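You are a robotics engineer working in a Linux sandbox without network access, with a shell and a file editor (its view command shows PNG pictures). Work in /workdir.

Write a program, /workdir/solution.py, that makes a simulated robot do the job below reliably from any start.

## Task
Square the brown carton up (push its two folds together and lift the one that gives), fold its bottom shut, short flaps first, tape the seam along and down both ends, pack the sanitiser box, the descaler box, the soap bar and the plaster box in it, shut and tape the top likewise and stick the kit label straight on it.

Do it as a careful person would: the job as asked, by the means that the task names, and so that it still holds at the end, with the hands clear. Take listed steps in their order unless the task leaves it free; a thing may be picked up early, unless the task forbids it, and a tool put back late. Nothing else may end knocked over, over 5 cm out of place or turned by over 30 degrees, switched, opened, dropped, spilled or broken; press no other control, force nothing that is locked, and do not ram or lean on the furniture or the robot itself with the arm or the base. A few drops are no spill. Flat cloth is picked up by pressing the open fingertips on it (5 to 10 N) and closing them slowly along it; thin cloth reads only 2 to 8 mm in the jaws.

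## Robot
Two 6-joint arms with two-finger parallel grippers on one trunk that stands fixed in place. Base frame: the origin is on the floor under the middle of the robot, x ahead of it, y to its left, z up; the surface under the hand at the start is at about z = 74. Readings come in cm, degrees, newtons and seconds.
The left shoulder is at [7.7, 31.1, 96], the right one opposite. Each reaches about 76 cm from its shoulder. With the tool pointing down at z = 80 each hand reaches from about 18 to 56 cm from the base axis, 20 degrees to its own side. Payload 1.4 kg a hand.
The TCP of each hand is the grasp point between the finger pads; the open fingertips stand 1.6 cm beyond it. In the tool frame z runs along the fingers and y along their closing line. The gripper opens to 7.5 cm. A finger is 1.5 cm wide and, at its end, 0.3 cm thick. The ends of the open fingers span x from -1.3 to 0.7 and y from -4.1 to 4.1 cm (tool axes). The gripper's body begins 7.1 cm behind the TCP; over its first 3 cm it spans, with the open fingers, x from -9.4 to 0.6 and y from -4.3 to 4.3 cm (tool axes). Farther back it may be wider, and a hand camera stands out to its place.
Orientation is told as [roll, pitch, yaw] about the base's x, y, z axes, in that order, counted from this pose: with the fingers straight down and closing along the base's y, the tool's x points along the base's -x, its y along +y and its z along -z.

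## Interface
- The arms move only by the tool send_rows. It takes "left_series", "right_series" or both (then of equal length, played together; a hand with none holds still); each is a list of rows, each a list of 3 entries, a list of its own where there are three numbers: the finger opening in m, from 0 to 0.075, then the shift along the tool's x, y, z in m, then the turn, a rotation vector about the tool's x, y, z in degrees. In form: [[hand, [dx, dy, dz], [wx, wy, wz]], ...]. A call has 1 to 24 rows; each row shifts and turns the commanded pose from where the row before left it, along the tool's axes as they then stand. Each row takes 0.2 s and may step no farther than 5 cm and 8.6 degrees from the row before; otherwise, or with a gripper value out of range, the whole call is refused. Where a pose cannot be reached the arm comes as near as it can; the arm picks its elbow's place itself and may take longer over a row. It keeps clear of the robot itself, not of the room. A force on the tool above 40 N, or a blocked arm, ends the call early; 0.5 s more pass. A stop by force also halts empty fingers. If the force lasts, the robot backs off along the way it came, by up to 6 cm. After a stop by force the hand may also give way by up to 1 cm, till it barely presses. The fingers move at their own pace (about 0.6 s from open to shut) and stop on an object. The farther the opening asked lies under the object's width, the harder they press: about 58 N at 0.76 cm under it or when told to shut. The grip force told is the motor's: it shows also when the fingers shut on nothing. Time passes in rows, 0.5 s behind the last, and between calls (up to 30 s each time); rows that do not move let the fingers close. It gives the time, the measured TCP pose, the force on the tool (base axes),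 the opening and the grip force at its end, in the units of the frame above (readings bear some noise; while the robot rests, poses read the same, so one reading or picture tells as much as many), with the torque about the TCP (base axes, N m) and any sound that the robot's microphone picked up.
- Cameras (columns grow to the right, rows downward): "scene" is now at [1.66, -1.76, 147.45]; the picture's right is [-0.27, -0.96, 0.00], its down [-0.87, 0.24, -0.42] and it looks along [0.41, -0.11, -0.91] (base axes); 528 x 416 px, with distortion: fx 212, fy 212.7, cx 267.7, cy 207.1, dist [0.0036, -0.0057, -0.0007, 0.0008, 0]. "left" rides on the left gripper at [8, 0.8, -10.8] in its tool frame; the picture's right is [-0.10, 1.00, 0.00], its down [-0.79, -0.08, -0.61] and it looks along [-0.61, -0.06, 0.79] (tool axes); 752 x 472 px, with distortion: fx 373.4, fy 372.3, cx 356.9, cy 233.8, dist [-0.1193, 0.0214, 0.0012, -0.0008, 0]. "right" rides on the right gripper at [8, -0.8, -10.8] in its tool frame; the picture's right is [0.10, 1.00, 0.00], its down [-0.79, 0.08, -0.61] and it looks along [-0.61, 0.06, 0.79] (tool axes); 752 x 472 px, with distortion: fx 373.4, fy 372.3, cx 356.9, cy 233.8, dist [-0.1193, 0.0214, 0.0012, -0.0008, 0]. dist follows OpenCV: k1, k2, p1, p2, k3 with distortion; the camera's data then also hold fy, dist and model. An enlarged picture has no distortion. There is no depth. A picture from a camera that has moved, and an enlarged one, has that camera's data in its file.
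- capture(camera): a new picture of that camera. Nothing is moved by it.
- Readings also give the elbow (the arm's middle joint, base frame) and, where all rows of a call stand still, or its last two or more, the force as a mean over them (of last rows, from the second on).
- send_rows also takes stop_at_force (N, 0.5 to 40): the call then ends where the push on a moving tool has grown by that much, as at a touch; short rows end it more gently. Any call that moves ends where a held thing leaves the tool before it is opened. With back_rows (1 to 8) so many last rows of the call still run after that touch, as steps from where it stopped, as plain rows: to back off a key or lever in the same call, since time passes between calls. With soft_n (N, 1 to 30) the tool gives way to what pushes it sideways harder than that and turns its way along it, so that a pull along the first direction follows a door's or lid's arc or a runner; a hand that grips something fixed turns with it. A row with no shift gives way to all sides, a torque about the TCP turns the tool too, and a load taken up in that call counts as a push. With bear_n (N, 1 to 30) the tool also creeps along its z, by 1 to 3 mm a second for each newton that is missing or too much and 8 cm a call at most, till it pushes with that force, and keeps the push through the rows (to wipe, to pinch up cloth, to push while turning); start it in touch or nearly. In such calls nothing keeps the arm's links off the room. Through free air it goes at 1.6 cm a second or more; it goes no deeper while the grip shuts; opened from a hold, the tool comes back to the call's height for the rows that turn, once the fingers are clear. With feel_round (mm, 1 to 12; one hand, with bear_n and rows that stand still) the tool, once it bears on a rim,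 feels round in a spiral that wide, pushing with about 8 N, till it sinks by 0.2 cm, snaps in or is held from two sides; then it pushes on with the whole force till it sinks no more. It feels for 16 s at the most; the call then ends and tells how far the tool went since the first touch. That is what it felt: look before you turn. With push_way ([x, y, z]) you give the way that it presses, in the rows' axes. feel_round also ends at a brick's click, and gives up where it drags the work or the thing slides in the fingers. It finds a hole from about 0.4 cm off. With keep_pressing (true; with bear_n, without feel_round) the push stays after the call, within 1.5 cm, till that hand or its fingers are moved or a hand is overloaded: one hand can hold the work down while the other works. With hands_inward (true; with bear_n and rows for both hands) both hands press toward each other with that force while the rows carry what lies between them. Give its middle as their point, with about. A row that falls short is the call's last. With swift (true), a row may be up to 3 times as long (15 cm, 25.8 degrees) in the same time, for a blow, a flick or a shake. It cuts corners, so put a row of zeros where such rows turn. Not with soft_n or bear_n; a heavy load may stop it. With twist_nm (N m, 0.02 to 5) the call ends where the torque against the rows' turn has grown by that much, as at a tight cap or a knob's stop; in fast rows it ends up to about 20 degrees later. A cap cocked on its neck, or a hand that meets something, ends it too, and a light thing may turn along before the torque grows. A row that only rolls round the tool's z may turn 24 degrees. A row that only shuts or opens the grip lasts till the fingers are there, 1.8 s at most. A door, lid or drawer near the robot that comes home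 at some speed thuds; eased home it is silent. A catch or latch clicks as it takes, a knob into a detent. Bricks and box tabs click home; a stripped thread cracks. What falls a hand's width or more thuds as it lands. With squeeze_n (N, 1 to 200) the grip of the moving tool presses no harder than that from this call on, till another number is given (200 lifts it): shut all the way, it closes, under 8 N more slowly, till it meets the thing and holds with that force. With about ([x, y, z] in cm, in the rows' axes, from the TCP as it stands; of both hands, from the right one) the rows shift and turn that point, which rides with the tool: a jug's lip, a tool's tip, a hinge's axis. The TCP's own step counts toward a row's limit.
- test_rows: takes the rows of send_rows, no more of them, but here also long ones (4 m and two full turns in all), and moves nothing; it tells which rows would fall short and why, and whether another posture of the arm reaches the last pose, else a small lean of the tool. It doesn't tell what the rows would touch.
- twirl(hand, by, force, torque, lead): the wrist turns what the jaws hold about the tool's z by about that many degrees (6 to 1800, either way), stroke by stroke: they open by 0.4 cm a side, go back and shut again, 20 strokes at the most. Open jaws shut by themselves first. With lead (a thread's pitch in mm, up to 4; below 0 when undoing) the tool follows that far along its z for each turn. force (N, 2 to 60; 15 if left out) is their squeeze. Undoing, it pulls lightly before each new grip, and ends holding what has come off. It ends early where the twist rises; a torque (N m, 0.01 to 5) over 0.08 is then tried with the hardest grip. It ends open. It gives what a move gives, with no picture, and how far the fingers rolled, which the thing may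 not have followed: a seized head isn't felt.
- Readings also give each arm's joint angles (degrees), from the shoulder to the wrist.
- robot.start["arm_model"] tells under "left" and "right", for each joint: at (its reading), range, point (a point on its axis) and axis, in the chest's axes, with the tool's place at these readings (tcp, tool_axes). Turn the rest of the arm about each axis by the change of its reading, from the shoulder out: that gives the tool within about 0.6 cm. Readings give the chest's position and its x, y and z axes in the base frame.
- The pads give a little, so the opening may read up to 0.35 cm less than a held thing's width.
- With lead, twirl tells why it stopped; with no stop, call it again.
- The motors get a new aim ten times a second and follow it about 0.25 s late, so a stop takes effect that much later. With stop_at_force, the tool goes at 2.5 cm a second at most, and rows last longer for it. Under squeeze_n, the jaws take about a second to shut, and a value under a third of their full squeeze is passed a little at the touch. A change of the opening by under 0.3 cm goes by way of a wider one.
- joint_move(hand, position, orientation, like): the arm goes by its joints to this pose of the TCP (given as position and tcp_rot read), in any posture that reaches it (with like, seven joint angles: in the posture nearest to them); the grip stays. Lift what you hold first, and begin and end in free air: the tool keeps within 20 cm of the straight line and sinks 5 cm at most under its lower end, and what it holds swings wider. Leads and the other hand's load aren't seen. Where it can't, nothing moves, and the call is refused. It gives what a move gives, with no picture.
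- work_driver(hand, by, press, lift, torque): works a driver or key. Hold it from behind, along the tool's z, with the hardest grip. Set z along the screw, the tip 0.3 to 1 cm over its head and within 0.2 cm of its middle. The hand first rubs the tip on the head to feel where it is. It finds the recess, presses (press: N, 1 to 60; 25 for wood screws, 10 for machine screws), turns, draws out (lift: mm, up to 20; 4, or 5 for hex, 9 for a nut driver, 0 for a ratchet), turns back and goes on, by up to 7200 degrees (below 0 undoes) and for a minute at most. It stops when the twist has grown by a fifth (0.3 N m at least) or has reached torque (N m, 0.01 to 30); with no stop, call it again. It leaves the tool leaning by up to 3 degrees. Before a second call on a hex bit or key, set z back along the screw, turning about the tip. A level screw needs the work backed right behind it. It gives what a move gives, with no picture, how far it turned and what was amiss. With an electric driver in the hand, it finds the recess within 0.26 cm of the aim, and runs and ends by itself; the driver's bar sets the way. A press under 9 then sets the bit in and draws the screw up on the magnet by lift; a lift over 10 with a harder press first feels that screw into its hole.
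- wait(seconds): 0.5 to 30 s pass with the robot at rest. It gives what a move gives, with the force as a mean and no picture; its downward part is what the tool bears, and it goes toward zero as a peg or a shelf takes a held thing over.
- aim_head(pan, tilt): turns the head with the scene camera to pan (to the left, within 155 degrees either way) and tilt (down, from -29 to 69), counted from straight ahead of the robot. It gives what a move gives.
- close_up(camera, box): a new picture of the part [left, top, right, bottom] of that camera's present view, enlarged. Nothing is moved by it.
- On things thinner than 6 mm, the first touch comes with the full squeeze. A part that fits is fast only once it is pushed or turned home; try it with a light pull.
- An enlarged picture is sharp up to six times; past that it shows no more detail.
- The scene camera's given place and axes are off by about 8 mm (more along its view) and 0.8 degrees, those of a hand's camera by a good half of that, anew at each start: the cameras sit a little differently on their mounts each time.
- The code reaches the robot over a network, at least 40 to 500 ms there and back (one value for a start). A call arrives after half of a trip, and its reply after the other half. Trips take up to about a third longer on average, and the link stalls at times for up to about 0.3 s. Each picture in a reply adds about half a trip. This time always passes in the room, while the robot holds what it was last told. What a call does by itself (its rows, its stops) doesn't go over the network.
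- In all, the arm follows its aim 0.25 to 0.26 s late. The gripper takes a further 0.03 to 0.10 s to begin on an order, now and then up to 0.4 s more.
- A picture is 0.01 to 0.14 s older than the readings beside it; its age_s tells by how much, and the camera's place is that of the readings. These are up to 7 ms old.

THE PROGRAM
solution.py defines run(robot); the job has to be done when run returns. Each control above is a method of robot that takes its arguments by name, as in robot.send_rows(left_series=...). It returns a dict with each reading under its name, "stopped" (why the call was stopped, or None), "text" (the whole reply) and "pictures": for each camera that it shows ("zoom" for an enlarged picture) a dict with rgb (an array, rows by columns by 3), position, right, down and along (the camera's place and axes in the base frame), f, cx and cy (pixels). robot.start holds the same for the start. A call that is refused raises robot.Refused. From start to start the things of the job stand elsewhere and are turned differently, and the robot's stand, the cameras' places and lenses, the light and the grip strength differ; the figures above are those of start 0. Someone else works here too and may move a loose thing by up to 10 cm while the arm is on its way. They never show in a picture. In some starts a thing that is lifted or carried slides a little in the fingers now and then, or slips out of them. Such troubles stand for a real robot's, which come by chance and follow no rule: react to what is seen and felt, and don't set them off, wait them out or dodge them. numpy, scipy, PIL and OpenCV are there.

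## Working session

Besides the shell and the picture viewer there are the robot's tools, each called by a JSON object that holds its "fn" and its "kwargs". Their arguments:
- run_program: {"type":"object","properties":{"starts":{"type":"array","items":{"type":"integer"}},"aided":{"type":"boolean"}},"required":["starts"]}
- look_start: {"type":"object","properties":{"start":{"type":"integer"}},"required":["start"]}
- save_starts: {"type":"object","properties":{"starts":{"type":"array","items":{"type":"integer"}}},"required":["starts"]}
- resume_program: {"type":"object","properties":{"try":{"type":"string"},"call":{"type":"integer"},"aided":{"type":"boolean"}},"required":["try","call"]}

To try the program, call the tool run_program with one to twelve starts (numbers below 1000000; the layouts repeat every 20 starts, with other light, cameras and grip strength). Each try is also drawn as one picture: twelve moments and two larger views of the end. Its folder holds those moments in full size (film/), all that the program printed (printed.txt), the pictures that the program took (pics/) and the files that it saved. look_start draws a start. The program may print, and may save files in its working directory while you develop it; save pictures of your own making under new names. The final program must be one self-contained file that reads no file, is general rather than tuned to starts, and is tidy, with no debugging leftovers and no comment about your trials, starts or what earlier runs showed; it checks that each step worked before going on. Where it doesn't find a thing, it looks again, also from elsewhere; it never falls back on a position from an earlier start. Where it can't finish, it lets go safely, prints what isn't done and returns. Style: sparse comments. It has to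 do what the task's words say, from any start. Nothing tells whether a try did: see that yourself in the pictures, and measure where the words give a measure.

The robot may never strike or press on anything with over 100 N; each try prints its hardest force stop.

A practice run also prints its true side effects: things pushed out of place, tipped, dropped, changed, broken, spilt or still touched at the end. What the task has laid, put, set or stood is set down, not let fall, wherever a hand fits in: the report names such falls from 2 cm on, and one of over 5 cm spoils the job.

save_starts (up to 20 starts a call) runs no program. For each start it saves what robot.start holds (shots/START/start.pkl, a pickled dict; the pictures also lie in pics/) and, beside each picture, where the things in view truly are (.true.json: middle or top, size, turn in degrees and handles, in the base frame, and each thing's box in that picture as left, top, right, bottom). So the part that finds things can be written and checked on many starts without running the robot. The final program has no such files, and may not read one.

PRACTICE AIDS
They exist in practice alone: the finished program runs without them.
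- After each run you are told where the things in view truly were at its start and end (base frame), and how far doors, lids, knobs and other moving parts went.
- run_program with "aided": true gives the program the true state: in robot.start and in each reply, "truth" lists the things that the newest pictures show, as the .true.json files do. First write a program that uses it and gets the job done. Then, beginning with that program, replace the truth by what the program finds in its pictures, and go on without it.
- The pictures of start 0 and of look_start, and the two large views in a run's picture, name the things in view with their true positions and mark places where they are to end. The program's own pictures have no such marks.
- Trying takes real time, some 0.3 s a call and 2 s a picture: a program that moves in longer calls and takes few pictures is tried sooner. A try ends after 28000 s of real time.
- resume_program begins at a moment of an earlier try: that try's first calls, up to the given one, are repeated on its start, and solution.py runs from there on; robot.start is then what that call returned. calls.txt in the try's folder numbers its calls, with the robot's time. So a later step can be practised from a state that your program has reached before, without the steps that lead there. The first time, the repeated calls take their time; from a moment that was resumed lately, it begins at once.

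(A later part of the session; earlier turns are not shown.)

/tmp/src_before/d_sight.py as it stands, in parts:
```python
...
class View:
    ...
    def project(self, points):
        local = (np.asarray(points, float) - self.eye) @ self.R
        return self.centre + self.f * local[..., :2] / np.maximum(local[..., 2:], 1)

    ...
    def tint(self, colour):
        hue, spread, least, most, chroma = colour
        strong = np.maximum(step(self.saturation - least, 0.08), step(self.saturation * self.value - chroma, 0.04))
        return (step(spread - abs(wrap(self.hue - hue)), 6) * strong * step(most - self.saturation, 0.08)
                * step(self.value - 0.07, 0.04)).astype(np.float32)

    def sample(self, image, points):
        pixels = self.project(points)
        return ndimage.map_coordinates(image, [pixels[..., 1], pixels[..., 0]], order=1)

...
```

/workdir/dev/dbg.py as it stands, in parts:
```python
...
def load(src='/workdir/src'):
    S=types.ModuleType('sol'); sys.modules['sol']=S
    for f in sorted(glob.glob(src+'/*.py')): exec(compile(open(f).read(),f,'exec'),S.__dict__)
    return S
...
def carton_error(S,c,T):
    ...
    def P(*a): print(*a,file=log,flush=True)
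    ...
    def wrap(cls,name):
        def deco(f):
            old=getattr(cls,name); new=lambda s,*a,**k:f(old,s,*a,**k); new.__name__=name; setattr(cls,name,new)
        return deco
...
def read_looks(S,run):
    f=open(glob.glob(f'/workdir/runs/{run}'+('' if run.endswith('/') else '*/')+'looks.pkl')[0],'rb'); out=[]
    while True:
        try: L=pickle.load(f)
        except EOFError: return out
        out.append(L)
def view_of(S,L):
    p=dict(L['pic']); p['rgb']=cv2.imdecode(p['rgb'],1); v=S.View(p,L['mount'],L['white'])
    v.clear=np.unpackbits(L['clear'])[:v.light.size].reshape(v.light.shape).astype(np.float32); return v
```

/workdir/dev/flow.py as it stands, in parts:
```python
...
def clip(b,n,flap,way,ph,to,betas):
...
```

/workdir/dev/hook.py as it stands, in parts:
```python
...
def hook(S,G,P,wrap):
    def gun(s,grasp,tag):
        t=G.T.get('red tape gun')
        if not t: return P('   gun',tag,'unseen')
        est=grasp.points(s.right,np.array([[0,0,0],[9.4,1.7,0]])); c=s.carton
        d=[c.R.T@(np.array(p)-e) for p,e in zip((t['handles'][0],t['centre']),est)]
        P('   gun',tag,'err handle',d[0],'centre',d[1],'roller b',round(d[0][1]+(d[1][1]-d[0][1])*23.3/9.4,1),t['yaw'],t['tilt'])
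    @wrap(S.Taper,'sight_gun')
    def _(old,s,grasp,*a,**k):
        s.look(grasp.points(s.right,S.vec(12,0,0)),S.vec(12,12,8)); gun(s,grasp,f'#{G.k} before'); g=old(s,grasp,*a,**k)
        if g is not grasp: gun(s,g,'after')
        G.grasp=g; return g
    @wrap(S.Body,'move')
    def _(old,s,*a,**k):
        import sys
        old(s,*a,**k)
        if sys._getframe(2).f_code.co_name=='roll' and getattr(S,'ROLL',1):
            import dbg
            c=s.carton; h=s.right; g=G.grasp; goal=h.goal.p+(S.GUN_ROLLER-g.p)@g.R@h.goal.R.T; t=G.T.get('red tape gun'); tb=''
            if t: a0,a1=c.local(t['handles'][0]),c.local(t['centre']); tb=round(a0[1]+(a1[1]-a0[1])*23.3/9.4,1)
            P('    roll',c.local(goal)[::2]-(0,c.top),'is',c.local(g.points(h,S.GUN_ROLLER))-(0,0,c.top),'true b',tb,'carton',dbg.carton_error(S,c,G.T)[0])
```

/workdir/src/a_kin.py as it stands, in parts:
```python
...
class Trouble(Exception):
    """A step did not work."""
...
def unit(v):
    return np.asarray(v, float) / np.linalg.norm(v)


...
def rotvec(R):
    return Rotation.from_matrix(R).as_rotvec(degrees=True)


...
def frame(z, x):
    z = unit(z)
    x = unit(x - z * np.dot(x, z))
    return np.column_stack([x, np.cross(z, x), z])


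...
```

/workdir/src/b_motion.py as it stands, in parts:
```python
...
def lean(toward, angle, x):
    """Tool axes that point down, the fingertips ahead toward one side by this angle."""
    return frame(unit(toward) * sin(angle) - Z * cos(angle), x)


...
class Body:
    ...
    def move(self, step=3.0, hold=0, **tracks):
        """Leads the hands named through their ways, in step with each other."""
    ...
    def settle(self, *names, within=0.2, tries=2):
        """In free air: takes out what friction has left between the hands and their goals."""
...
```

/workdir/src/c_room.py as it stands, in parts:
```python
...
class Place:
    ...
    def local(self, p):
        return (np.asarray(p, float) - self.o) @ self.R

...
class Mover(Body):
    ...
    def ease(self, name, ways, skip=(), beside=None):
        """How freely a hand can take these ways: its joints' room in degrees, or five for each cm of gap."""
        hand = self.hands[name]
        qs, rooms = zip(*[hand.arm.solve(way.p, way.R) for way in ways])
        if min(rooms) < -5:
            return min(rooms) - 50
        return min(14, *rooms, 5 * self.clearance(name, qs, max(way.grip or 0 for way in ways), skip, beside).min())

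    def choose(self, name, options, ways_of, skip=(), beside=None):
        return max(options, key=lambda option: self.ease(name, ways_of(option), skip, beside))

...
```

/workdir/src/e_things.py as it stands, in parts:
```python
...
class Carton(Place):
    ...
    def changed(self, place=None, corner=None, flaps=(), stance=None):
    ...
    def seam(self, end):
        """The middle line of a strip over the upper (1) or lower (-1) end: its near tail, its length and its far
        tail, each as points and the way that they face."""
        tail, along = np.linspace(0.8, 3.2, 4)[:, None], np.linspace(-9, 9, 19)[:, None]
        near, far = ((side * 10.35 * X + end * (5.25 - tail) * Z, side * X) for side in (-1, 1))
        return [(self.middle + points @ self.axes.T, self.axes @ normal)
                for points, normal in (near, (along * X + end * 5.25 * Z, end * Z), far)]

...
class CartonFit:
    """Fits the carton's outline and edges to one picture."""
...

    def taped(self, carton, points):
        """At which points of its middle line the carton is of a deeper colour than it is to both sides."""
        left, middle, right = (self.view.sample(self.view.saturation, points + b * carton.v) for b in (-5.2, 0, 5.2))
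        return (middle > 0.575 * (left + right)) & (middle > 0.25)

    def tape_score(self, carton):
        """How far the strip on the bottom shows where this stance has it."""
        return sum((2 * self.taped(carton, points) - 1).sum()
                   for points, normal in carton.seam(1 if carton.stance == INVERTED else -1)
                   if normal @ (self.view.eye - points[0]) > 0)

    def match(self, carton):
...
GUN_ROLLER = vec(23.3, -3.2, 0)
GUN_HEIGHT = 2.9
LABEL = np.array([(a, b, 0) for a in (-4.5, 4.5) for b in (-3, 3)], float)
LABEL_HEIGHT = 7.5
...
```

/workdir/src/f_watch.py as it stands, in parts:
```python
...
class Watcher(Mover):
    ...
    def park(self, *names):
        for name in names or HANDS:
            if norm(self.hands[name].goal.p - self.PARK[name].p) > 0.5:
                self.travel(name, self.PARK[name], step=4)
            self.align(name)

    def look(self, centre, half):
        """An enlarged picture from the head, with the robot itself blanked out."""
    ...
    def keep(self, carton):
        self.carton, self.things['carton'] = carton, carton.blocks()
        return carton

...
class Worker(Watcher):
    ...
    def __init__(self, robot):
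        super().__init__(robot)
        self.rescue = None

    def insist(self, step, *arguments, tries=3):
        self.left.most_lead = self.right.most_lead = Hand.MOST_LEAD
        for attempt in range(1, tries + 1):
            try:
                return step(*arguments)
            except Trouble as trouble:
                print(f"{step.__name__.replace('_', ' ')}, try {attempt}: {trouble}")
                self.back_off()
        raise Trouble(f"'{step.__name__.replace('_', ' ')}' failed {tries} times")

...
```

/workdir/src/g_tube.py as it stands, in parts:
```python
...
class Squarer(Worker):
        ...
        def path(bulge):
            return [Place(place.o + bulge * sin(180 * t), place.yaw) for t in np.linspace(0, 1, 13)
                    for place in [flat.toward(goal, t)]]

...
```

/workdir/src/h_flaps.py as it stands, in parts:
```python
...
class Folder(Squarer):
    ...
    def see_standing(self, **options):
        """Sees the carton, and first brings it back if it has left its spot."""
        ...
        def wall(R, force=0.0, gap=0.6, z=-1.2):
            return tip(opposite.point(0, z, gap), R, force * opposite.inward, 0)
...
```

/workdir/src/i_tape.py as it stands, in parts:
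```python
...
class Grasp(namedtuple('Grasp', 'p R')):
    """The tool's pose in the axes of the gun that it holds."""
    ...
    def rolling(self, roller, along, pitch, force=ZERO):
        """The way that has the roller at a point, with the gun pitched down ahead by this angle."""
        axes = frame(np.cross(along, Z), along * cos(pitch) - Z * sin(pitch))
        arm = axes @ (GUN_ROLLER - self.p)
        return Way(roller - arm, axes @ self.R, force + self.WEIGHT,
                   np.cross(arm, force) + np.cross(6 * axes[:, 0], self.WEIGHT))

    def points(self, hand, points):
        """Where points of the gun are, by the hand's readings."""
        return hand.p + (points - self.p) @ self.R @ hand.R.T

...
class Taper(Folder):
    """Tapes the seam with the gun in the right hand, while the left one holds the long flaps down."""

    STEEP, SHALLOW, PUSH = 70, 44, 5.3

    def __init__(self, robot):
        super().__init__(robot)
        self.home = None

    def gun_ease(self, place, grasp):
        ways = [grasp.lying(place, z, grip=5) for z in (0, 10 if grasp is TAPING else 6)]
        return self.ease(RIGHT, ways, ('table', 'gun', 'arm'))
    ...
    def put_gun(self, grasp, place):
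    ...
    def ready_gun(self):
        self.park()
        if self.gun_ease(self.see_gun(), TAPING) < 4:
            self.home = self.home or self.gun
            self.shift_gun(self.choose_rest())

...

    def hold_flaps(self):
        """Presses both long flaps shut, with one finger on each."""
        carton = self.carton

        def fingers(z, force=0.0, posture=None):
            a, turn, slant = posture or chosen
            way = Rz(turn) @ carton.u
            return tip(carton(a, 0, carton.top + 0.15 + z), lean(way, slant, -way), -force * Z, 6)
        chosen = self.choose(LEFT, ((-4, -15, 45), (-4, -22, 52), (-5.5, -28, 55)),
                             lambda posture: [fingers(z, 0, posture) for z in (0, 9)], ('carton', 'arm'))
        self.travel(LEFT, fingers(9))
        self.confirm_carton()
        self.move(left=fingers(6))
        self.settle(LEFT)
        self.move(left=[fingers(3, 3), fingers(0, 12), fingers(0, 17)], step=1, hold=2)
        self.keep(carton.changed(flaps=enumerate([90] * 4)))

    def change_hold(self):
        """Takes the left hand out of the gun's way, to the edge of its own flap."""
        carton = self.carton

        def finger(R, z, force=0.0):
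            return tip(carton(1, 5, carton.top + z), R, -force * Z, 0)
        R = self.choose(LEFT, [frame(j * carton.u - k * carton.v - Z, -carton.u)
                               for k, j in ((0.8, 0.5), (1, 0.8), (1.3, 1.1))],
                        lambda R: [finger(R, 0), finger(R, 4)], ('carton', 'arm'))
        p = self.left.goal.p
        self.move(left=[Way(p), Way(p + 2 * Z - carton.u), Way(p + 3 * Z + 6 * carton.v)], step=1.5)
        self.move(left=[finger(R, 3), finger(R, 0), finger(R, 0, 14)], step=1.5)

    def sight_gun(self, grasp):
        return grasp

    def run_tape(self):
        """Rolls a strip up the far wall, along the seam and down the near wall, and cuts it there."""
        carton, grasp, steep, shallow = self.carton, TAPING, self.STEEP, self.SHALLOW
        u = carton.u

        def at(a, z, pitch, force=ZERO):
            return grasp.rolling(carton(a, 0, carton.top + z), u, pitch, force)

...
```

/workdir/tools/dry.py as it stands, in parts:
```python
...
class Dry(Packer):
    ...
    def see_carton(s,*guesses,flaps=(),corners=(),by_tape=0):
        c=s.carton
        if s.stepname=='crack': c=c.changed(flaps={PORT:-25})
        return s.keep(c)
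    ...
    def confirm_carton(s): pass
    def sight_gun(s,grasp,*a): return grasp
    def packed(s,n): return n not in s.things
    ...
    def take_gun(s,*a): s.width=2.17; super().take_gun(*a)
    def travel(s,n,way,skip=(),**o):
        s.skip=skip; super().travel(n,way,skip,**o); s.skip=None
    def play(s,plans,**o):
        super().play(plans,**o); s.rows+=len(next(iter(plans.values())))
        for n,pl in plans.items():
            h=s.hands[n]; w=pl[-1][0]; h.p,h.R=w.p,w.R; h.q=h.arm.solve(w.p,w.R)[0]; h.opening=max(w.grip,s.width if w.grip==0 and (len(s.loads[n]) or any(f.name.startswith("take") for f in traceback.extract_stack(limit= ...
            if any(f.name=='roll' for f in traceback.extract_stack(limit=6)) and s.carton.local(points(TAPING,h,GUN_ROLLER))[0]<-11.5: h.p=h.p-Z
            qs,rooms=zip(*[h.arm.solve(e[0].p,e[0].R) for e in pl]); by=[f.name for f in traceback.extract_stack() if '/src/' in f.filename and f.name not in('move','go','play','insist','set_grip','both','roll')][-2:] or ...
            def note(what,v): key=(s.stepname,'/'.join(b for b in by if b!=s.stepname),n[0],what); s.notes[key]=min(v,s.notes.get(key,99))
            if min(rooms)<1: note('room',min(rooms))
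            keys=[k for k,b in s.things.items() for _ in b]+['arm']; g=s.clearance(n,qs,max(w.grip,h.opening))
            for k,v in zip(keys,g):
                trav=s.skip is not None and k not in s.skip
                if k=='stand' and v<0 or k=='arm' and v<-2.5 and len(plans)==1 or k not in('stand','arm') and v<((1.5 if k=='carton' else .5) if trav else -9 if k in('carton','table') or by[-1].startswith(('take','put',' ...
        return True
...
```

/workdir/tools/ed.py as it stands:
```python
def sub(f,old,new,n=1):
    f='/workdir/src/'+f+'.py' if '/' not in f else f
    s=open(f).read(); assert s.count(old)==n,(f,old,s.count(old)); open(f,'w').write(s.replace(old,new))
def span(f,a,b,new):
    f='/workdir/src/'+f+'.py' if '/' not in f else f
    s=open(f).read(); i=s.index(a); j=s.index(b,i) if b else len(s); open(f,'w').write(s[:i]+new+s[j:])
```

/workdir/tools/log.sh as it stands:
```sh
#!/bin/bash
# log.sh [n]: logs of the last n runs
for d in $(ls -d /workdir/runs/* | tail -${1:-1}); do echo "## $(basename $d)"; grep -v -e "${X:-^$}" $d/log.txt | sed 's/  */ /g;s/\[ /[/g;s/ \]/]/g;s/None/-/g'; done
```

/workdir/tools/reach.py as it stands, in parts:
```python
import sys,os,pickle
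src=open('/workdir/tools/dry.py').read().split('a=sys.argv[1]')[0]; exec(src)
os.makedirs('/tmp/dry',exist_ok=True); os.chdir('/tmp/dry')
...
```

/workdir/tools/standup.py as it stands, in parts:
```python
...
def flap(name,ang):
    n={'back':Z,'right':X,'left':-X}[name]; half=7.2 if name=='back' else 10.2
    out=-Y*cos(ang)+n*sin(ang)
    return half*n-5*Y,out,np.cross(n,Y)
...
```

{"fn": "resume_program", "kwargs": {"try": "107_start0", "call": 287, "aided": true}}

```text
start 0: the program ran to its end; ended at 887 s after 101 calls; force stops 0; side effects: none; picture: runs/111_start0/film.png
truly, at the start (base frame, cm): brown carton middle [42.5, -13.9, 74.2], turned -89.0 degrees; sanitiser box middle [44.4, 17.3, 76.6], turned -95.0 degrees; brown carton inside top [38.1, -14.0, 81.3], turned -89.0 degrees; descaler box middle [43.9, 5.3, 76.3], turned -90.0 degrees; soap bar middle [36.0, 17.7, 76.1], turned -95.0 degrees; plaster box middle [35.5, 5.7, 76.2], turned -90.0 degrees; kit label middle [56.8, 11.8, 81.5], turned -113.0 degrees; brown carton left bottom flap middle [34.2, -11.1, 74.8], turned to 0.0 degrees (shut 90.0, open 0.0); brown carton front bottom flap middle [33.9, -14.1, 74.2], turned to 0.0 degrees (shut 90.0, open 0.0); brown carton left wall middle [42.5, -10.9, 74.8], turned to 2.0 degrees (shut 90.0, open 0.0); brown carton back bottom flap middle [34.2, -28.1, 75.1], turned to 0.0 degrees (shut 90.0, open 0.0); brown carton back wall middle [42.8, -27.9, 75.1], turned to 178.0 degrees (shut 90.0, open 0.0); brown carton left top flap middle [50.7, -10.8, 74.8], turned to 0.0 degrees (shut 90.0, open 0.0); brown carton front top flap middle [51.2, -13.8, 74.2], turned to 0.0 degrees (shut 90.0, open 0.0); brown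 carton back top flap middle [51.4, -27.8, 75.1], turned to 0.0 degrees (shut 90.0, open 0.0); stores board middle [40.0, 11.5, 74.4], turned -93.0 degrees
truly, at the end (base frame, cm): brown carton middle [40.8, -19.4, 86.1], turned -48.0 degrees; sanitiser box middle [44.4, 17.3, 76.6], turned -95.0 degrees; descaler box middle [43.9, 5.3, 76.3], turned -90.0 degrees; soap bar middle [36.0, 17.7, 76.1], turned -95.0 degrees; plaster box middle [35.5, 5.7, 76.2], turned -90.0 degrees; kit label middle [56.8, 11.8, 81.5], turned -113.0 degrees; brown carton front bottom flap middle [42.9, -17.6, 93.4], turned to 51.4 degrees (shut 90.0, open 0.0); red tape gun middle [46.8, -57.0, 76.9], turned -20.0 degrees; brown carton right bottom flap middle [50.6, -19.5, 91.0], turned to 87.0 degrees (shut 90.0, open 0.0); brown carton front top flap middle [40.9, -19.4, 77.5], turned to 1.6 degrees (shut 90.0, open 0.0); brown carton right wall middle [53.0, -22.2, 86.1], turned to 89.7 degrees (shut 90.0, open 0.0); brown carton left bottom flap middle [41.7, -9.7, 91.0], turned to 87.0 degrees (shut 90.0, open 0.0); brown carton back bottom flap middle [49.4, -11.7, 93.5], turned to 50.8 degrees (shut 90.0, open 0.0); brown carton right top flap middle [53.0, -22.2, 77.9], turned to -0.0 degrees (shut 90.0, open 0.0)
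truly, parts that move: brown carton left bottom flap turns from 90 (shut) to 0 (open) degrees: 0 at the start, 0 to 90 on the way, 87 at the end; brown carton front bottom flap turns from 90 (shut) to 0 (open) degrees: 0 at the start, 0 to 88.6 on the way, 51.4 at the end; brown carton left wall turns from 90 (shut) to 0 (open) degrees: 2 at the start, 2 to 91.6 on the way, 89.7 at the end; brown carton back bottom flap turns from 90 (shut) to 0 (open) degrees: 0 at the start, 0 to 90.3 on the way, 50.8 at the end; brown carton back wall turns from 90 (shut) to 0 (open) degrees: 178 at the start, 88.4 to 178 on the way, 90.3 at the end; brown carton left top flap turns from 90 (shut) to 0 (open) degrees: 0 at the start, 0 to 0.9 on the way, 0.9 at the end; brown carton front top flap turns from 90 (shut) to 0 (open) degrees: 0 at the start, -1.1 to 1.6 on the way, 1.6 at the end; brown carton back top flap turns from 90 (shut) to 0 (open) degrees: 0 at the start, 0 to 1.7 on the way, 0.9 at the end
```

```bash
cd /workdir; X="box#\|bar#\|label#\|gun#" tools/log.sh 1 | cut -c1-200
```

```text
## 111_start0
resumed /workdir/runs/107_start0/states.pkl 10
== end call 287 t 0
 see#1 inv [45 -19 -22 90 82 49 87 50] m=0.96 err [-0.2 -0. -0.1] -0.3 88.9 [88, 50, 88, 51]
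open 35 room [13, 1, 6]
 held tip [-0.1 -0.7 0.6] lean 36 F [1.3 -1.7 12.] C [-0.2 0.2] -0 [90, 89]
 drag 1 tip [1.6 -0.1 1.1] lean 39 F [-3.2 -0.9 6.8] C [1.3 0.9] 0 [86, 82]
 drag -1 tip [-0.6 -0.3 0.9] lean 35 F [3.5 0.6 12.8] C [-0.2 0.9] 0 [90, 86]
 see#2 inv [46 -19 -22 90 82 52 87 50] m=0.95 err [-0.3 -0. -0.1] -0.1 89.8 [87, 53, 87, 51]
open 41 room [11, 10, 14]
 held tip [-0.4 -0.7 0.6] lean 41 F [-1.1 -0.7 14.9] C [-0.3 0.1] -0 [90, 88]
 drag 1 tip [1.2 -0.5 0.7] lean 44 F [-3.7 0.2 9.2] C [1.2 0.4] 1 [90, 87]
 STOP 314 stopped in row 13 (left hand): the arm was blocked (hand on something outside); the comman
 314 L [-5.9 0.3 18.7] err [1.4 -0.9 1.5] [-5. -2. 1.] F [-0. 1. 4.] o 6.0 ld 0.0 lbf=89 fbf=75 bbf=82 lw=88 bw=92 rbf=89 rw=88 C[47.2 -19.1 86.1] -22 up[-0. -0. -1.]
 STOP 315 stopped in row 5 (left hand): the arm was blocked (hand on something outside); the command
 315 L [-5.9 0.3 18.7] err [0.8 -1.2 1.7] [-3. -2. -1.] F [-0. 1. 4.] o 6.0 ld 0.0 lbf=89 fbf=74 bbf=79 lw=90 bw=90 rbf=89 rw=90 C[47. -19.2 86.1] -22 up[-0. 0. -1.]
 315 R [-7.7 -33.7 28.] err [0. -0. -0.] [0. -0. -0.] F [0. -0. 1.] o 0.01 ld 0.0
 STOP 316 stopped in row 5 (left hand): the arm was blocked (hand on something outside); the command
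 316 L [-5.9 0.3 18.7] err [0.6 -1.3 1.6] [-4. -2. -1.] F [-0. 1. 4.] o 6.0 ld 0.0 lbf=89 fbf=74 bbf=81 lw=91 bw=89 rbf=89 rw=91 C[46.9 -19.2 86.1] -22 up[-0. 0. -1.]
 316 R [-7.7 -33.7 28.] err [0. -0. -0.] [0. -0. -0.] F [0. 1. -0.] o 0.01 ld 0.0
 STOP 317 stopped in row 5 (left hand): the arm was blocked (hand on something outside); the command
 317 L [-5.9 0.3 18.7] err [0.3 -1.3 1.7] [-3. -1. -2.] F [-1. 1. 4.] o 6.0 ld 0.0 lbf=89 fbf=72 bbf=80 lw=92 bw=88 rbf=89 rw=92 C[46.9 -19.1 86.1] -22 up[0. 0. -1.]
 317 R [-7.7 -33.7 28.] err [0. -0. -0.] [0. -0. -0.] F [-1. -1. 0.] o 0.01 ld 0.0
 a move was stopped: stopped in row 5 (left hand): the arm was blocked (hand on something outside); the commanded pose is now the measured one
 see#3 inv [47 -18 -21 91 82 51 87 50] m=0.95 err [-0.2 0. -0.1] -0.2 91.1 [88, 53, 88, 51]
open 47 room [11, 20, 24]
 STOP 331 stopped in row 11 (left hand): the arm was blocked (hand on something outside); the comman
 331 L [-5.9 0.4 18.6] err [1.2 -1. 1.7] [-5. -3. 1.] F [-1. 0. 3.] o 6.0 ld 0.0 lbf=89 fbf=70 bbf=79 lw=91 rbf=89 bw=89 rw=91 C[46.4 -18.2 86.1] -22 up[-0. 0. -1.]
 STOP 332 stopped in row 4 (left hand): the arm was blocked (hand on something outside); the command
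 332 L [-5.9 0.4 18.6] err [1.1 -0.8 1.7] [-4. -3. 0.] F [-1. -0. 3.] o 6.0 ld 0.0 lbf=89 fbf=72 bbf=79 lw=91 rbf=89 bw=89 rw=91 C[46.4 -18.2 86.1] -22 up[-0. 0. -1.]
 332 R [-8.6 -34.2 28.] err [-0. -0. 0.] [-0. -0. -0.] F [-0. 0. 0.] o 0.01 ld 0.0
 STOP 333 stopped in row 4 (left hand): the arm was blocked (hand on something outside); the command
 333 L [-5.9 0.4 18.6] err [1. -0.7 1.8] [-4. -3. 0.] F [0. -0. 3.] o 6.0 ld 0.0 lbf=89 fbf=72 bbf=78 lw=91 rbf=89 bw=89 rw=91 C[46.4 -18.2 86.1] -22 up[-0. 0. -1.]
 333 R [-8.6 -34.2 28.] err [0. 0. 0.] [0. 0. 0.] F [-0. 0. -0.] o 0.01 ld 0.0
 STOP 334 stopped in row 4 (left hand): the arm was blocked (hand on something outside); the command
 334 L [-5.9 0.4 18.6] err [0.8 -0.6 1.8] [-3. -2. -0.] F [0. 1. 4.] o 6.0 ld 0.0 lbf=89 fbf=73 bbf=77 lw=91 bw=89 rbf=89 rw=91 C[46.4 -18.2 86.1] -22 up[-0. 0. -1.]
 334 R [-8.6 -34.2 28.] err [-0. -0. 0.] [-0. -0. -0.] F [0. -0. 0.] o 0.01 ld 0.0
 a move was stopped: stopped in row 4 (left hand): the arm was blocked (hand on something outside); the commanded pose is now the measured one
 see#4 inv [46 -18 -25 89 82 52 87 50] m=0.95 err [-0.3 -0. -0.1] -0.1 89.7 [87, 53, 87, 52]
open 35 bear room [15, 2, 7]
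 held tip [-0.2 -0.7 0.8] lean 36 F [0.6 -1.6 8.4] C [-0.2 0.1] -0 [89, 86]
 bear tip [-0.2 -1. 0.5] lean 38 F [-5. -0.6 18.3] C [-0.2 -0.1] -0 [90, 88] -
 see#5 inv [46 -15 -48 90 82 50 87 50] m=0.97 err [-0.2 -0.2 -0.1] -0.0 89.7 [87, 51, 87, 51]
shut 0.45 0.4 room [0, -21, -17]
 the left hand cannot reach [50. -11. 96.]
 see#6 inv [46 -15 -48 89 82 50 87 50] m=0.97 err [-0.2 -0.2 -0.1] -0.2 89.7 [87, 51, 87, 51]
shut 0.8 0.5 room [0, -10, -6]
 the left hand cannot reach [50. -10. 93.]
 see#7 inv [46 -15 -47 89 82 50 87 48] m=0.97 err [-0.2 -0.2 -0.1] -0.4 - [87, 51, 87, 51]
shut 0.55 0.55 room [1, -7, -3]
 the left hand cannot reach [50. -10. 93.]
```

```bash
cd /workdir
cat > /tmp/r.py <<'E'
import sys,types; sys.path.insert(0,'/workdir/dev')
import dbg,cv2,numpy as np,time
S=dbg.load(); globals().update({k:v for k,v in S.__dict__.items() if not k.startswith('__')})
WEB=np.linspace((18.5,-3.7,0),(23.3,-4.5,0),12); ims=[]
for run,k in ('107_start3/',67),('107_start6/',63),('107_start10/',66):
    L=dbg.read_looks(S,run)[k-1]; v=dbg.view_of(S,L); h=types.SimpleNamespace(p=L['hands']['right'][0],R=L['hands']['right'][1]); tape=v.tint(TAPE); c=L['carton']
    def sc(t):
        g=Grasp(TAPING.p,Ry(t)@TAPING.R)
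        return np.mean([v.sample(tape,g.points(h,WEB+side*(2.4-d)*Z))-v.sample(tape,g.points(h,WEB+side*(2.4+d)*Z)) for side in(-1,1) for d in(.15,.4,.7)])
    T=np.arange(-10,10,.25); s=[sc(t) for t in T]; t=T[np.argmax(s)]; g=Grasp(TAPING.p,Ry(t)@TAPING.R)
    print(run,t,round(max(s),2),c.R.T@(g.points(h,GUN_ROLLER)-TAPING.points(h,GUN_ROLLER)))
    im=(np.clip(v.rgb*1.3,0,1)*255).astype(np.uint8)
    for side in -1,1:
        for p in v.project(g.points(h,WEB+side*2.4*Z)): cv2.circle(im,p.round().astype(int).tolist(),1,(0,255,0),-1)
    ims.append(np.vstack([im[120:,130:400],(np.dstack([tape]*3)*255).astype(np.uint8)[120:,130:400]]))
cv2.imwrite('/workdir/view/a.png',np.hstack(ims)[...,::-1])
E
python /tmp/r.py
```

```text
107_start3/ 2.25 0.71 [ 0.  -0.8 -0. ]
107_start6/ 5.5 0.47 [-0.1 -1.8  0.1]
107_start10/ 2.75 0.45 [-0.  -0.9  0. ]
```

View /workdir/view/a.png

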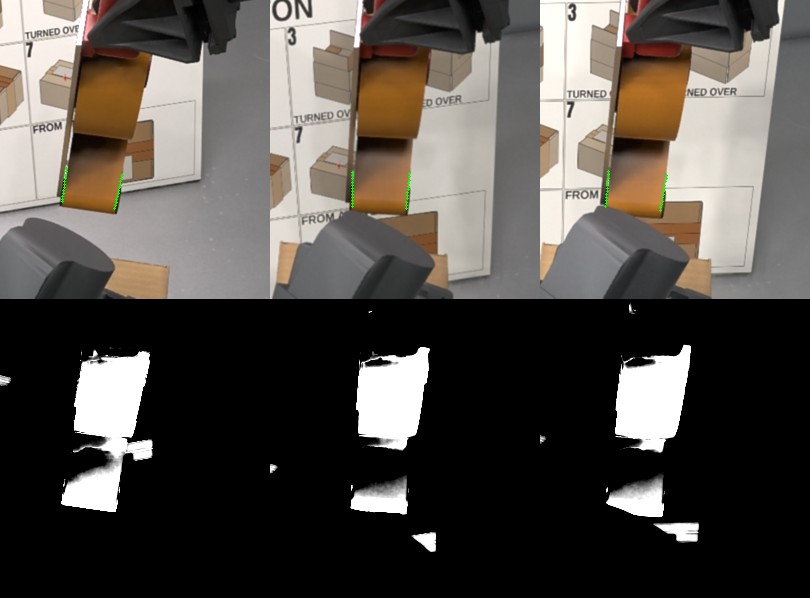

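```bash
cd /workdir; cat > /tmp/r.py <<'E'
import sys,types; sys.path.insert(0,'/workdir/dev')
import dbg,cv2,numpy as np,time
S=dbg.load(); globals().update({k:v for k,v in S.__dict__.items() if not k.startswith('__')})
for run,ks in ('107_start3/',(64,68,71)),('107_start6/',(64,73)),('107_start10/',(67,70,76)):
  Ls=dbg.read_looks(S,run)
  for k in ks:
    L=Ls[k-1]; v=dbg.view_of(S,L); c=Ls[k]['carton']; lg=np.log(v.rgb+.02); blue=lg[...,0]-lg[...,2]
    for pts,n in c.seam(1 if c.stance==INVERTED else -1):
        if n@(v.eye-pts[0])<=0: continue
        f=lambda im,b:v.sample(im,pts+b*c.v)
        for name,im in ('r/b',blue),('light',v.light):
            side=(f(im,-5)+f(im,5))/2
            print(run[4:],k,name,' '.join('%d'%x for x in 100*(f(im,-1)-side)),'|',' '.join('%d'%x for x in 100*(f(im,1)-side)))
E
python /tmp/r.py
```

```text
start3/ 64 r/b 2 0 0 0 | 1 1 1 -1
start3/ 64 light -6 0 0 -1 | -4 -1 -1 -1
start3/ 64 r/b -9 3 2 0 0 -1 -9 39 37 34 38 42 -13 0 1 0 0 2 0 | -8 2 0 0 0 0 -13 16 21 20 36 35 3 1 2 0 0 2 1
start3/ 64 light 87 -21 -30 -34 -33 -32 -86 -135 -120 -116 -126 -142 -43 -27 -27 -27 -27 -24 -14 | 81 -26 -39 -41 -39 -38 -78 -122 -106 -101 -126 -136 -92 -41 -42 -38 -35 -33 -18
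start3/ 68 r/b 0 -1 0 -1 | -1 -1 2 1
start3/ 68 light -3 -1 -2 0 | 5 3 0 -1
start3/ 68 r/b 0 2 7 13 19 23 30 37 38 44 47 51 54 57 60 62 14 0 0 | 0 2 8 13 18 22 29 36 38 44 48 50 54 58 60 62 54 0 1
start3/ 68 light 17 15 12 5 4 2 -1 -4 -4 -6 -10 -9 -11 -14 -15 -14 0 0 -1 | 18 16 12 5 4 3 0 -3 -4 -6 -10 -10 -11 -15 -14 -14 -15 0 -1
start3/ 71 r/b 0 35 93 92 | 3 42 90 95
start3/ 71 light 0 -12 -25 -23 | 4 -14 -24 -24
start6/ 64 r/b 2 0 0 -1 | 4 0 0 0
start6/ 64 light -9 4 2 1 | -13 5 4 4
start6/ 64 r/b 12 33 41 46 51 54 58 61 63 66 68 69 72 72 74 77 75 75 75 | 0 35 41 47 51 55 58 61 63 65 68 71 72 73 71 75 76 76 76
start6/ 64 light -1 -2 -5 -8 -9 -10 -12 -12 -13 -15 -15 -16 -18 -19 -18 -19 -19 -18 -18 | 0 -3 -6 -8 -9 -11 -11 -11 -12 -15 -15 -15 -18 -18 -17 -18 -19 -18 -18
start6/ 73 r/b 1 0 0 0 | 6 4 0 0
start6/ 73 light -5 3 6 8 | -2 0 0 1
start10/ 67 r/b 63 60 57 55 | 62 61 56 54
start10/ 67 light -4 -4 -3 -4 | -3 -3 -1 -1
start10/ 67 r/b 37 43 50 52 55 59 63 65 68 70 72 74 73 76 76 76 76 75 76 | 39 43 48 53 57 59 62 64 68 70 72 72 73 73 73 75 76 76 77
start10/ 67 light -4 -5 -8 -11 -11 -12 -13 -14 -14 -16 -17 -16 -18 -20 -18 -18 -19 -18 -18 | -5 -6 -8 -11 -11 -12 -14 -13 -15 -16 -17 -16 -17 -20 -19 -18 -20 -19 -18
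start10/ 70 r/b 44 39 36 36 | 37 44 40 39
start10/ 70 light -11 -2 0 0 | -11 -2 1 1
start10/ 70 r/b 38 43 47 52 56 58 64 64 66 68 70 70 72 74 76 74 74 74 75 | 37 40 45 50 54 57 61 63 66 67 69 70 72 70 74 74 75 74 74
start10/ 70 light -4 -5 -8 -10 -10 -12 -14 -13 -14 -16 -17 -16 -18 -19 -18 -18 -19 -19 -18 | -3 -6 -8 -11 -10 -12 -13 -12 -15 -16 -16 -16 -18 -18 -18 -17 -19 -19 -18
start10/ 76 r/b 53 49 46 47 | 49 47 46 45
start10/ 76 light -9 -10 -9 -8 | -6 -6 -7 -5
```

```bash
cd /workdir; cat > /tmp/e.py <<'E'
from ed import *
span('e_things','    def taped(self, carton, points):','    def tape_score','''    def taped(self, carton, points):
        """At which points of its middle line the carton is of a deeper colour, or shinier, than to both sides."""
        view = self.view
        depth = np.log((view.rgb[..., 0] + 0.02) / (view.rgb[..., 2] + 0.02))

        def excess(image):
            left, *middle, right = (view.sample(image, points + b * carton.v) for b in (-5, -1, 1, 5))
            return np.array(middle) - (left + right) / 2
        return (excess(depth) + np.maximum(0, excess(view.light)) > 0.12).all(axis=0)

''')
sub('e_things',"GUN_HEIGHT = 2.9\n","GUN_WEB = np.linspace((20, -3.9, 0), (23.6, -4.5, 0), 12)\nGUN_HEIGHT = 2.9\n")
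sub('i_tape',"STEEP, SHALLOW, PUSH = 70, 44, 5.3","STEEP, SHALLOW, PUSH = 70, 44, 7.5")
span('i_tape','    def hold_flaps(self):',None,'''    def hold_flaps(self):
        """Presses both long flaps shut, one finger on each, and gives the way that does so against a push."""
        carton = self.carton

        def fingers(z, force=ZERO, posture=None):
            a, turn, slant = posture or chosen
            way = Rz(turn) @ carton.u
            return tip(carton(a, 0.4, carton.top + 0.3 + z), lean(way, slant + 1.7 * z, -way), force, 6)
        # The fingertips' pads grip the card only while the fingers lean less than about 40 degrees.
        chosen = max(((a, -20 + 2 * (a + 4.5), slant) for slant in (33, 35, 37, 39) for a in (-4.5, -6, -7.5)),
                     key=lambda posture: min(6, self.ease(LEFT, [fingers(z, ZERO, posture) for z in (0, 3, 8)],
                                                          ('carton', 'arm'))))
        self.travel(LEFT, fingers(8))
        self.confirm_carton()
        self.move(left=fingers(6))
        self.settle(LEFT)
        self.move(left=[fingers(3, -3 * Z), fingers(0, -13 * Z)], step=1, hold=2)
        self.keep(carton.changed(flaps=enumerate([90] * 4)))
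        return lambda push: fingers(0, push - 13 * Z)

    def change_hold(self):
        """Takes the left hand out of the gun's way, to the edge of its own flap."""
        carton = self.carton

        def finger(R, z, force=ZERO):
            return tip(carton(1, 5, carton.top + z), R, force, 0)
        R = self.choose(LEFT, [frame(j * carton.u - k * carton.v - Z, -carton.u)
                               for k, j in ((0.7, 0.45), (0.8, 0.55), (1, 0.7), (1.3, 1))],
                        lambda R: [finger(R, 0), finger(R, 3)], ('carton', 'arm'))
        p, leaning_more = self.left.goal.p, rot(-8 * unit(np.cross(Z, self.left.goal.R[:, 2]))) @ self.left.goal.R
        self.move(left=[Way(p), Way(p + 2 * Z - carton.u, leaning_more), Way(p + 3 * Z + 6 * carton.v)], step=1.5)
        self.move(left=[finger(R, 3), finger(R, 0), finger(R, 0, -13 * Z)], step=1.5)
        return lambda push: finger(R, 0, push - 13 * Z)

    def sight_gun(self):
        """The grasp as it shows: the gun droops in the jaws, which takes its roller to one side."""
        view = self.look(TAPING.points(self.right, GUN_WEB[0]), vec(10, 10, 6))
        tape = view.tint((*TAPE[:2], 0.1, 2, 9)) * np.minimum(view.saturation, 0.7)

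        def contrast(grasp):
            return np.mean([sign * view.sample(tape, grasp.points(self.right, GUN_WEB + side * (2.4 - sign * by) * Z))
                            for side in (-1, 1) for sign in (-1, 1) for by in (0.15, 0.4, 0.7)])
        grasp = max((TAPING._replace(R=Ry(droop) @ TAPING.R) for droop in np.arange(-6, 16, 0.25)), key=contrast)
        if contrast(grasp) < 0.06:
            raise Trouble("the gun's tape does not show where it should")
        return grasp

    def run_tape(self):
        """Rolls a strip up the far wall, along the seam and down the near wall; tells if it sounded unbroken."""
        carton, steep, shallow, push = self.carton, self.STEEP, self.SHALLOW, self.PUSH
        u = carton.u
        self.travel(RIGHT, TAPING.rolling(carton(15.5, 0, carton.top + 2), u, steep), step=2, hold=2)
        grasp, holder = self.sight_gun(), self.hold_flaps()

        def roll(*stations, step=0.6, hold=0):
            self.move(right=[grasp.rolling(carton(a, 0, carton.top + z), u, pitch, along * u + up * Z)
                             for a, z, pitch, along, up in stations],
                      left=[holder(-0.6 * along * u) for *_, along, _ in stations], step=step, hold=hold)
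            a, _, z = carton.local(grasp.points(self.right, GUN_ROLLER))
            return a, z - carton.top
        roll((14.5, -3, steep, 0, 0), (13, -4.2, steep, 0, 0), step=1.5, hold=2)
        self.settle(RIGHT)
        self.sounds, far = '', 11.4
        roll((far, -4.2, steep, 0, 0))
        for force in push, push + 2:
            far = np.clip(roll((far, -4.2, steep, -force, 0), step=0.5, hold=3)[0], 9, 13.5)
            if 'rip' in self.sounds:
                break
        started = 'rip' in self.sounds
        far = min(far, roll((far, -1, steep, -push, 1.2), step=0.4)[0])
        for z in np.arange(-0.4, 4, 0.6):
            a, level = roll((far, z, steep, -2.5, 1), hold=1)
            if a < far - 0.8:
                break
        a, level = roll((min(a, far - 2.2), level, steep, 0, -push), hold=1)
        level = np.clip(roll((min(a - 0.5, far - 5), level, steep, 0, -push), hold=1)[1], -1, 3.5)
        holder = self.change_hold()
        level = np.clip(roll((far - 13, level, 55, 0, -push), (far - 20, level, shallow, 0, -push))[1], -1, 3.5)
        for a in far - np.arange(20.7, 27, 0.6):
            z = roll((a, level, shallow, 0, -3.5), hold=1)[1]
            if z < level - 0.7:
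                break
        else:
            raise Trouble('the roller has not come to the near edge')
        near, z = a - 1.2, min(z, level - 1.8)
        near = roll((near, z, shallow, 2, -1), (near, z, shallow, push, 0), hold=2)[0]
        roll((near, level - 6, shallow, push, -1.2), step=0.4, hold=2)
        unbroken = started and 'snap' not in self.sounds
        roll((near, level - 6, shallow + 10, push, -1.2), hold=1)
        roll((near - 2, level - 5, shallow + 6, 0, 0), (near - 3, 5, 60, 0, 0), step=1)
        return unbroken

    def seam_taped(self):
        """Whether the strip shows on both flaps all along the seam, and on the near wall."""
        fit = CartonFit(self.look(self.carton.middle, vec(13, 13, 8)))
        tail, length, _ = (fit.taped(self.carton, points) for points, _ in self.carton.seam(1))
        return tail[:3].all() and length.sum() >= len(length) - 1

    def tape(self):
        self.ready_gun()
        ranges = {PORT: (30, 90), STARBOARD: (30, 90)}
        self.see_standing(flaps=ranges)
        gun = self.gun
        self.take_gun(TAPING, 12)
        unbroken = self.run_tape()
        self.move(left=[Way(self.left.goal.p), Way(self.left.goal.p + 4 * Z + 7 * self.carton.v)], step=1.5)
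        self.park(LEFT)
        self.put_gun(TAPING, gun)
        if min(self.see_carton(flaps=ranges).flaps[[PORT, STARBOARD]]) < 75 or not self.seam_taped():
            raise Trouble('the strip has a gap')
        if not unbroken and self.attempt < 3:
            raise Trouble('the strip may not have stuck to the far wall')
''')
sub('f_watch','''        self.rescue = None

    def insist''','''        self.rescue, self.attempt = None, 1

    def insist''')
sub('f_watch','''        for attempt in range(1, tries + 1):
''','''        for self.attempt in range(1, tries + 1):
''')
sub('f_watch',"try {attempt}:","try {self.attempt}:")
sub('/workdir/tools/dry.py',"def sight_gun(s,grasp,*a): return grasp","def sight_gun(s): return TAPING\n    def seam_taped(s): s.attempt=3; return True")
sub('/workdir/tools/dry.py',"h.p=h.p-Z\n","h.p=h.p-Z\n            if n==RIGHT and any(f.name=='roll' for f in traceback.extract_stack(limit=6)) and s.carton.local(points(TAPING,h,GUN_ROLLER))[2]>s.carton.top+1 and w.force@s.carton.u<-1: h.p=h.p-2*s.carton.u\n")
span('/workdir/dev/hook.py',"    @wrap(S.Taper,'sight_gun')","    @wrap(S.Body,'move')",'''    @wrap(S.Taper,'sight_gun')
    def _(old,s):
        g=G.grasp=old(s); gun(s,g,f'#{G.k} droop {S.rotvec(g.R@S.TAPING.R.T)[1]:.1f}'); return g
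    @wrap(S.Taper,'seam_taped')
    def _(old,s):
        r=old(s); P(f'   taped#{G.k}',r); return r
''')
sub('/workdir/dev/hook.py',"'true b',tb,'carton',dbg.carton_error(S,c,G.T)[0])","'b',tb,'F',(h.force@c.R)[::2].round(),'C',dbg.carton_error(S,c,G.T)[0][:2],'L',c.local(s.left.fingertip)[:2],(s.left.force@c.R)[::2].round())")
E
PYTHONPATH=tools python /tmp/e.py; cat > /tmp/r.py <<'E'
import sys,types; sys.path.insert(0,'/workdir/dev')
import dbg,cv2,numpy as np,time
S=dbg.load(); globals().update({k:v for k,v in S.__dict__.items() if not k.startswith('__')})
for run,k in ('107_start3/',67),('107_start6/',63),('107_start10/',66):
    L=dbg.read_looks(S,run)[k-1]; view=dbg.view_of(S,L); h=types.SimpleNamespace(p=L['hands']['right'][0],R=L['hands']['right'][1])
    tape = view.tint((*TAPE[:2], 0.1, 2, 9)) * np.minimum(view.saturation, 0.7)
    def contrast(grasp):
            return np.mean([sign * view.sample(tape, grasp.points(h, GUN_WEB + side * (2.4 - sign * by) * Z))
                            for side in (-1, 1) for sign in (-1, 1) for by in (0.15, 0.4, 0.7)])
    T=np.arange(-6,16,.25); s=[contrast(TAPING._replace(R=Ry(t)@TAPING.R)) for t in T]; print(T[np.argmax(s)],max(s))
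E
python /tmp/r.py; python tools/dry.py 0 10
```

```text
2.5 0.24991907
5.75 0.21620236
3.25 0.19125007
0 spot [ 43. -18.] -25 slides 1 [([46.0, -20.0], -90.0)] r40:40,-34 r20:40,-34 r30:37,-34 13s
     crack travel r carton 1.1; start_near_flap fold/travel l stand -0.1
10 spot [ 43. -18.] -25 slides 1 [([46.0, -14.0], -90.0)] l-10:43,5 l-10:43,5 l0:34,5 l0:34,5 13s
     crack travel r carton 1.1; start_near_flap fold/travel l stand -0.1
```

```bash
cd /workdir; ls; wc -l src/*.py; cat tools/go.sh; cat tools/log.sh; cat solution.py | head -40
```

```text
dev
pics
runs
shots
solution.py
src
start0
tools
view
   149 src/a_kin.py
   205 src/b_motion.py
   124 src/c_room.py
   151 src/d_sight.py
   337 src/e_things.py
   225 src/f_watch.py
   277 src/g_tube.py
   328 src/h_flaps.py
   218 src/i_tape.py
   189 src/j_pack.py
    30 src/k_job.py
  2233 total
#!/bin/bash
# go.sh last "verbose steps": write the dev runner as solution.py
cat > /workdir/solution.py <<E
import sys
sys.path.insert(0,'/workdir/dev')
import dbg
def run(robot): dbg.run(robot,${1:-99},'$2'.split(),__import__('hook').hook)
E
#!/bin/bash
# log.sh [n]: logs of the last n runs
for d in $(ls -d /workdir/runs/* | tail -${1:-1}); do echo "## $(basename $d)"; grep -v -e "${X:-^$}" $d/log.txt | sed 's/  */ /g;s/\[ /[/g;s/ \]/]/g;s/None/-/g'; done
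import sys
sys.path.insert(0,'/workdir/dev')
import dbg
def run(robot): dbg.run(robot,lambda first:9 if first==10 else 20,['turn_over'],__import__('probe').hook)
```

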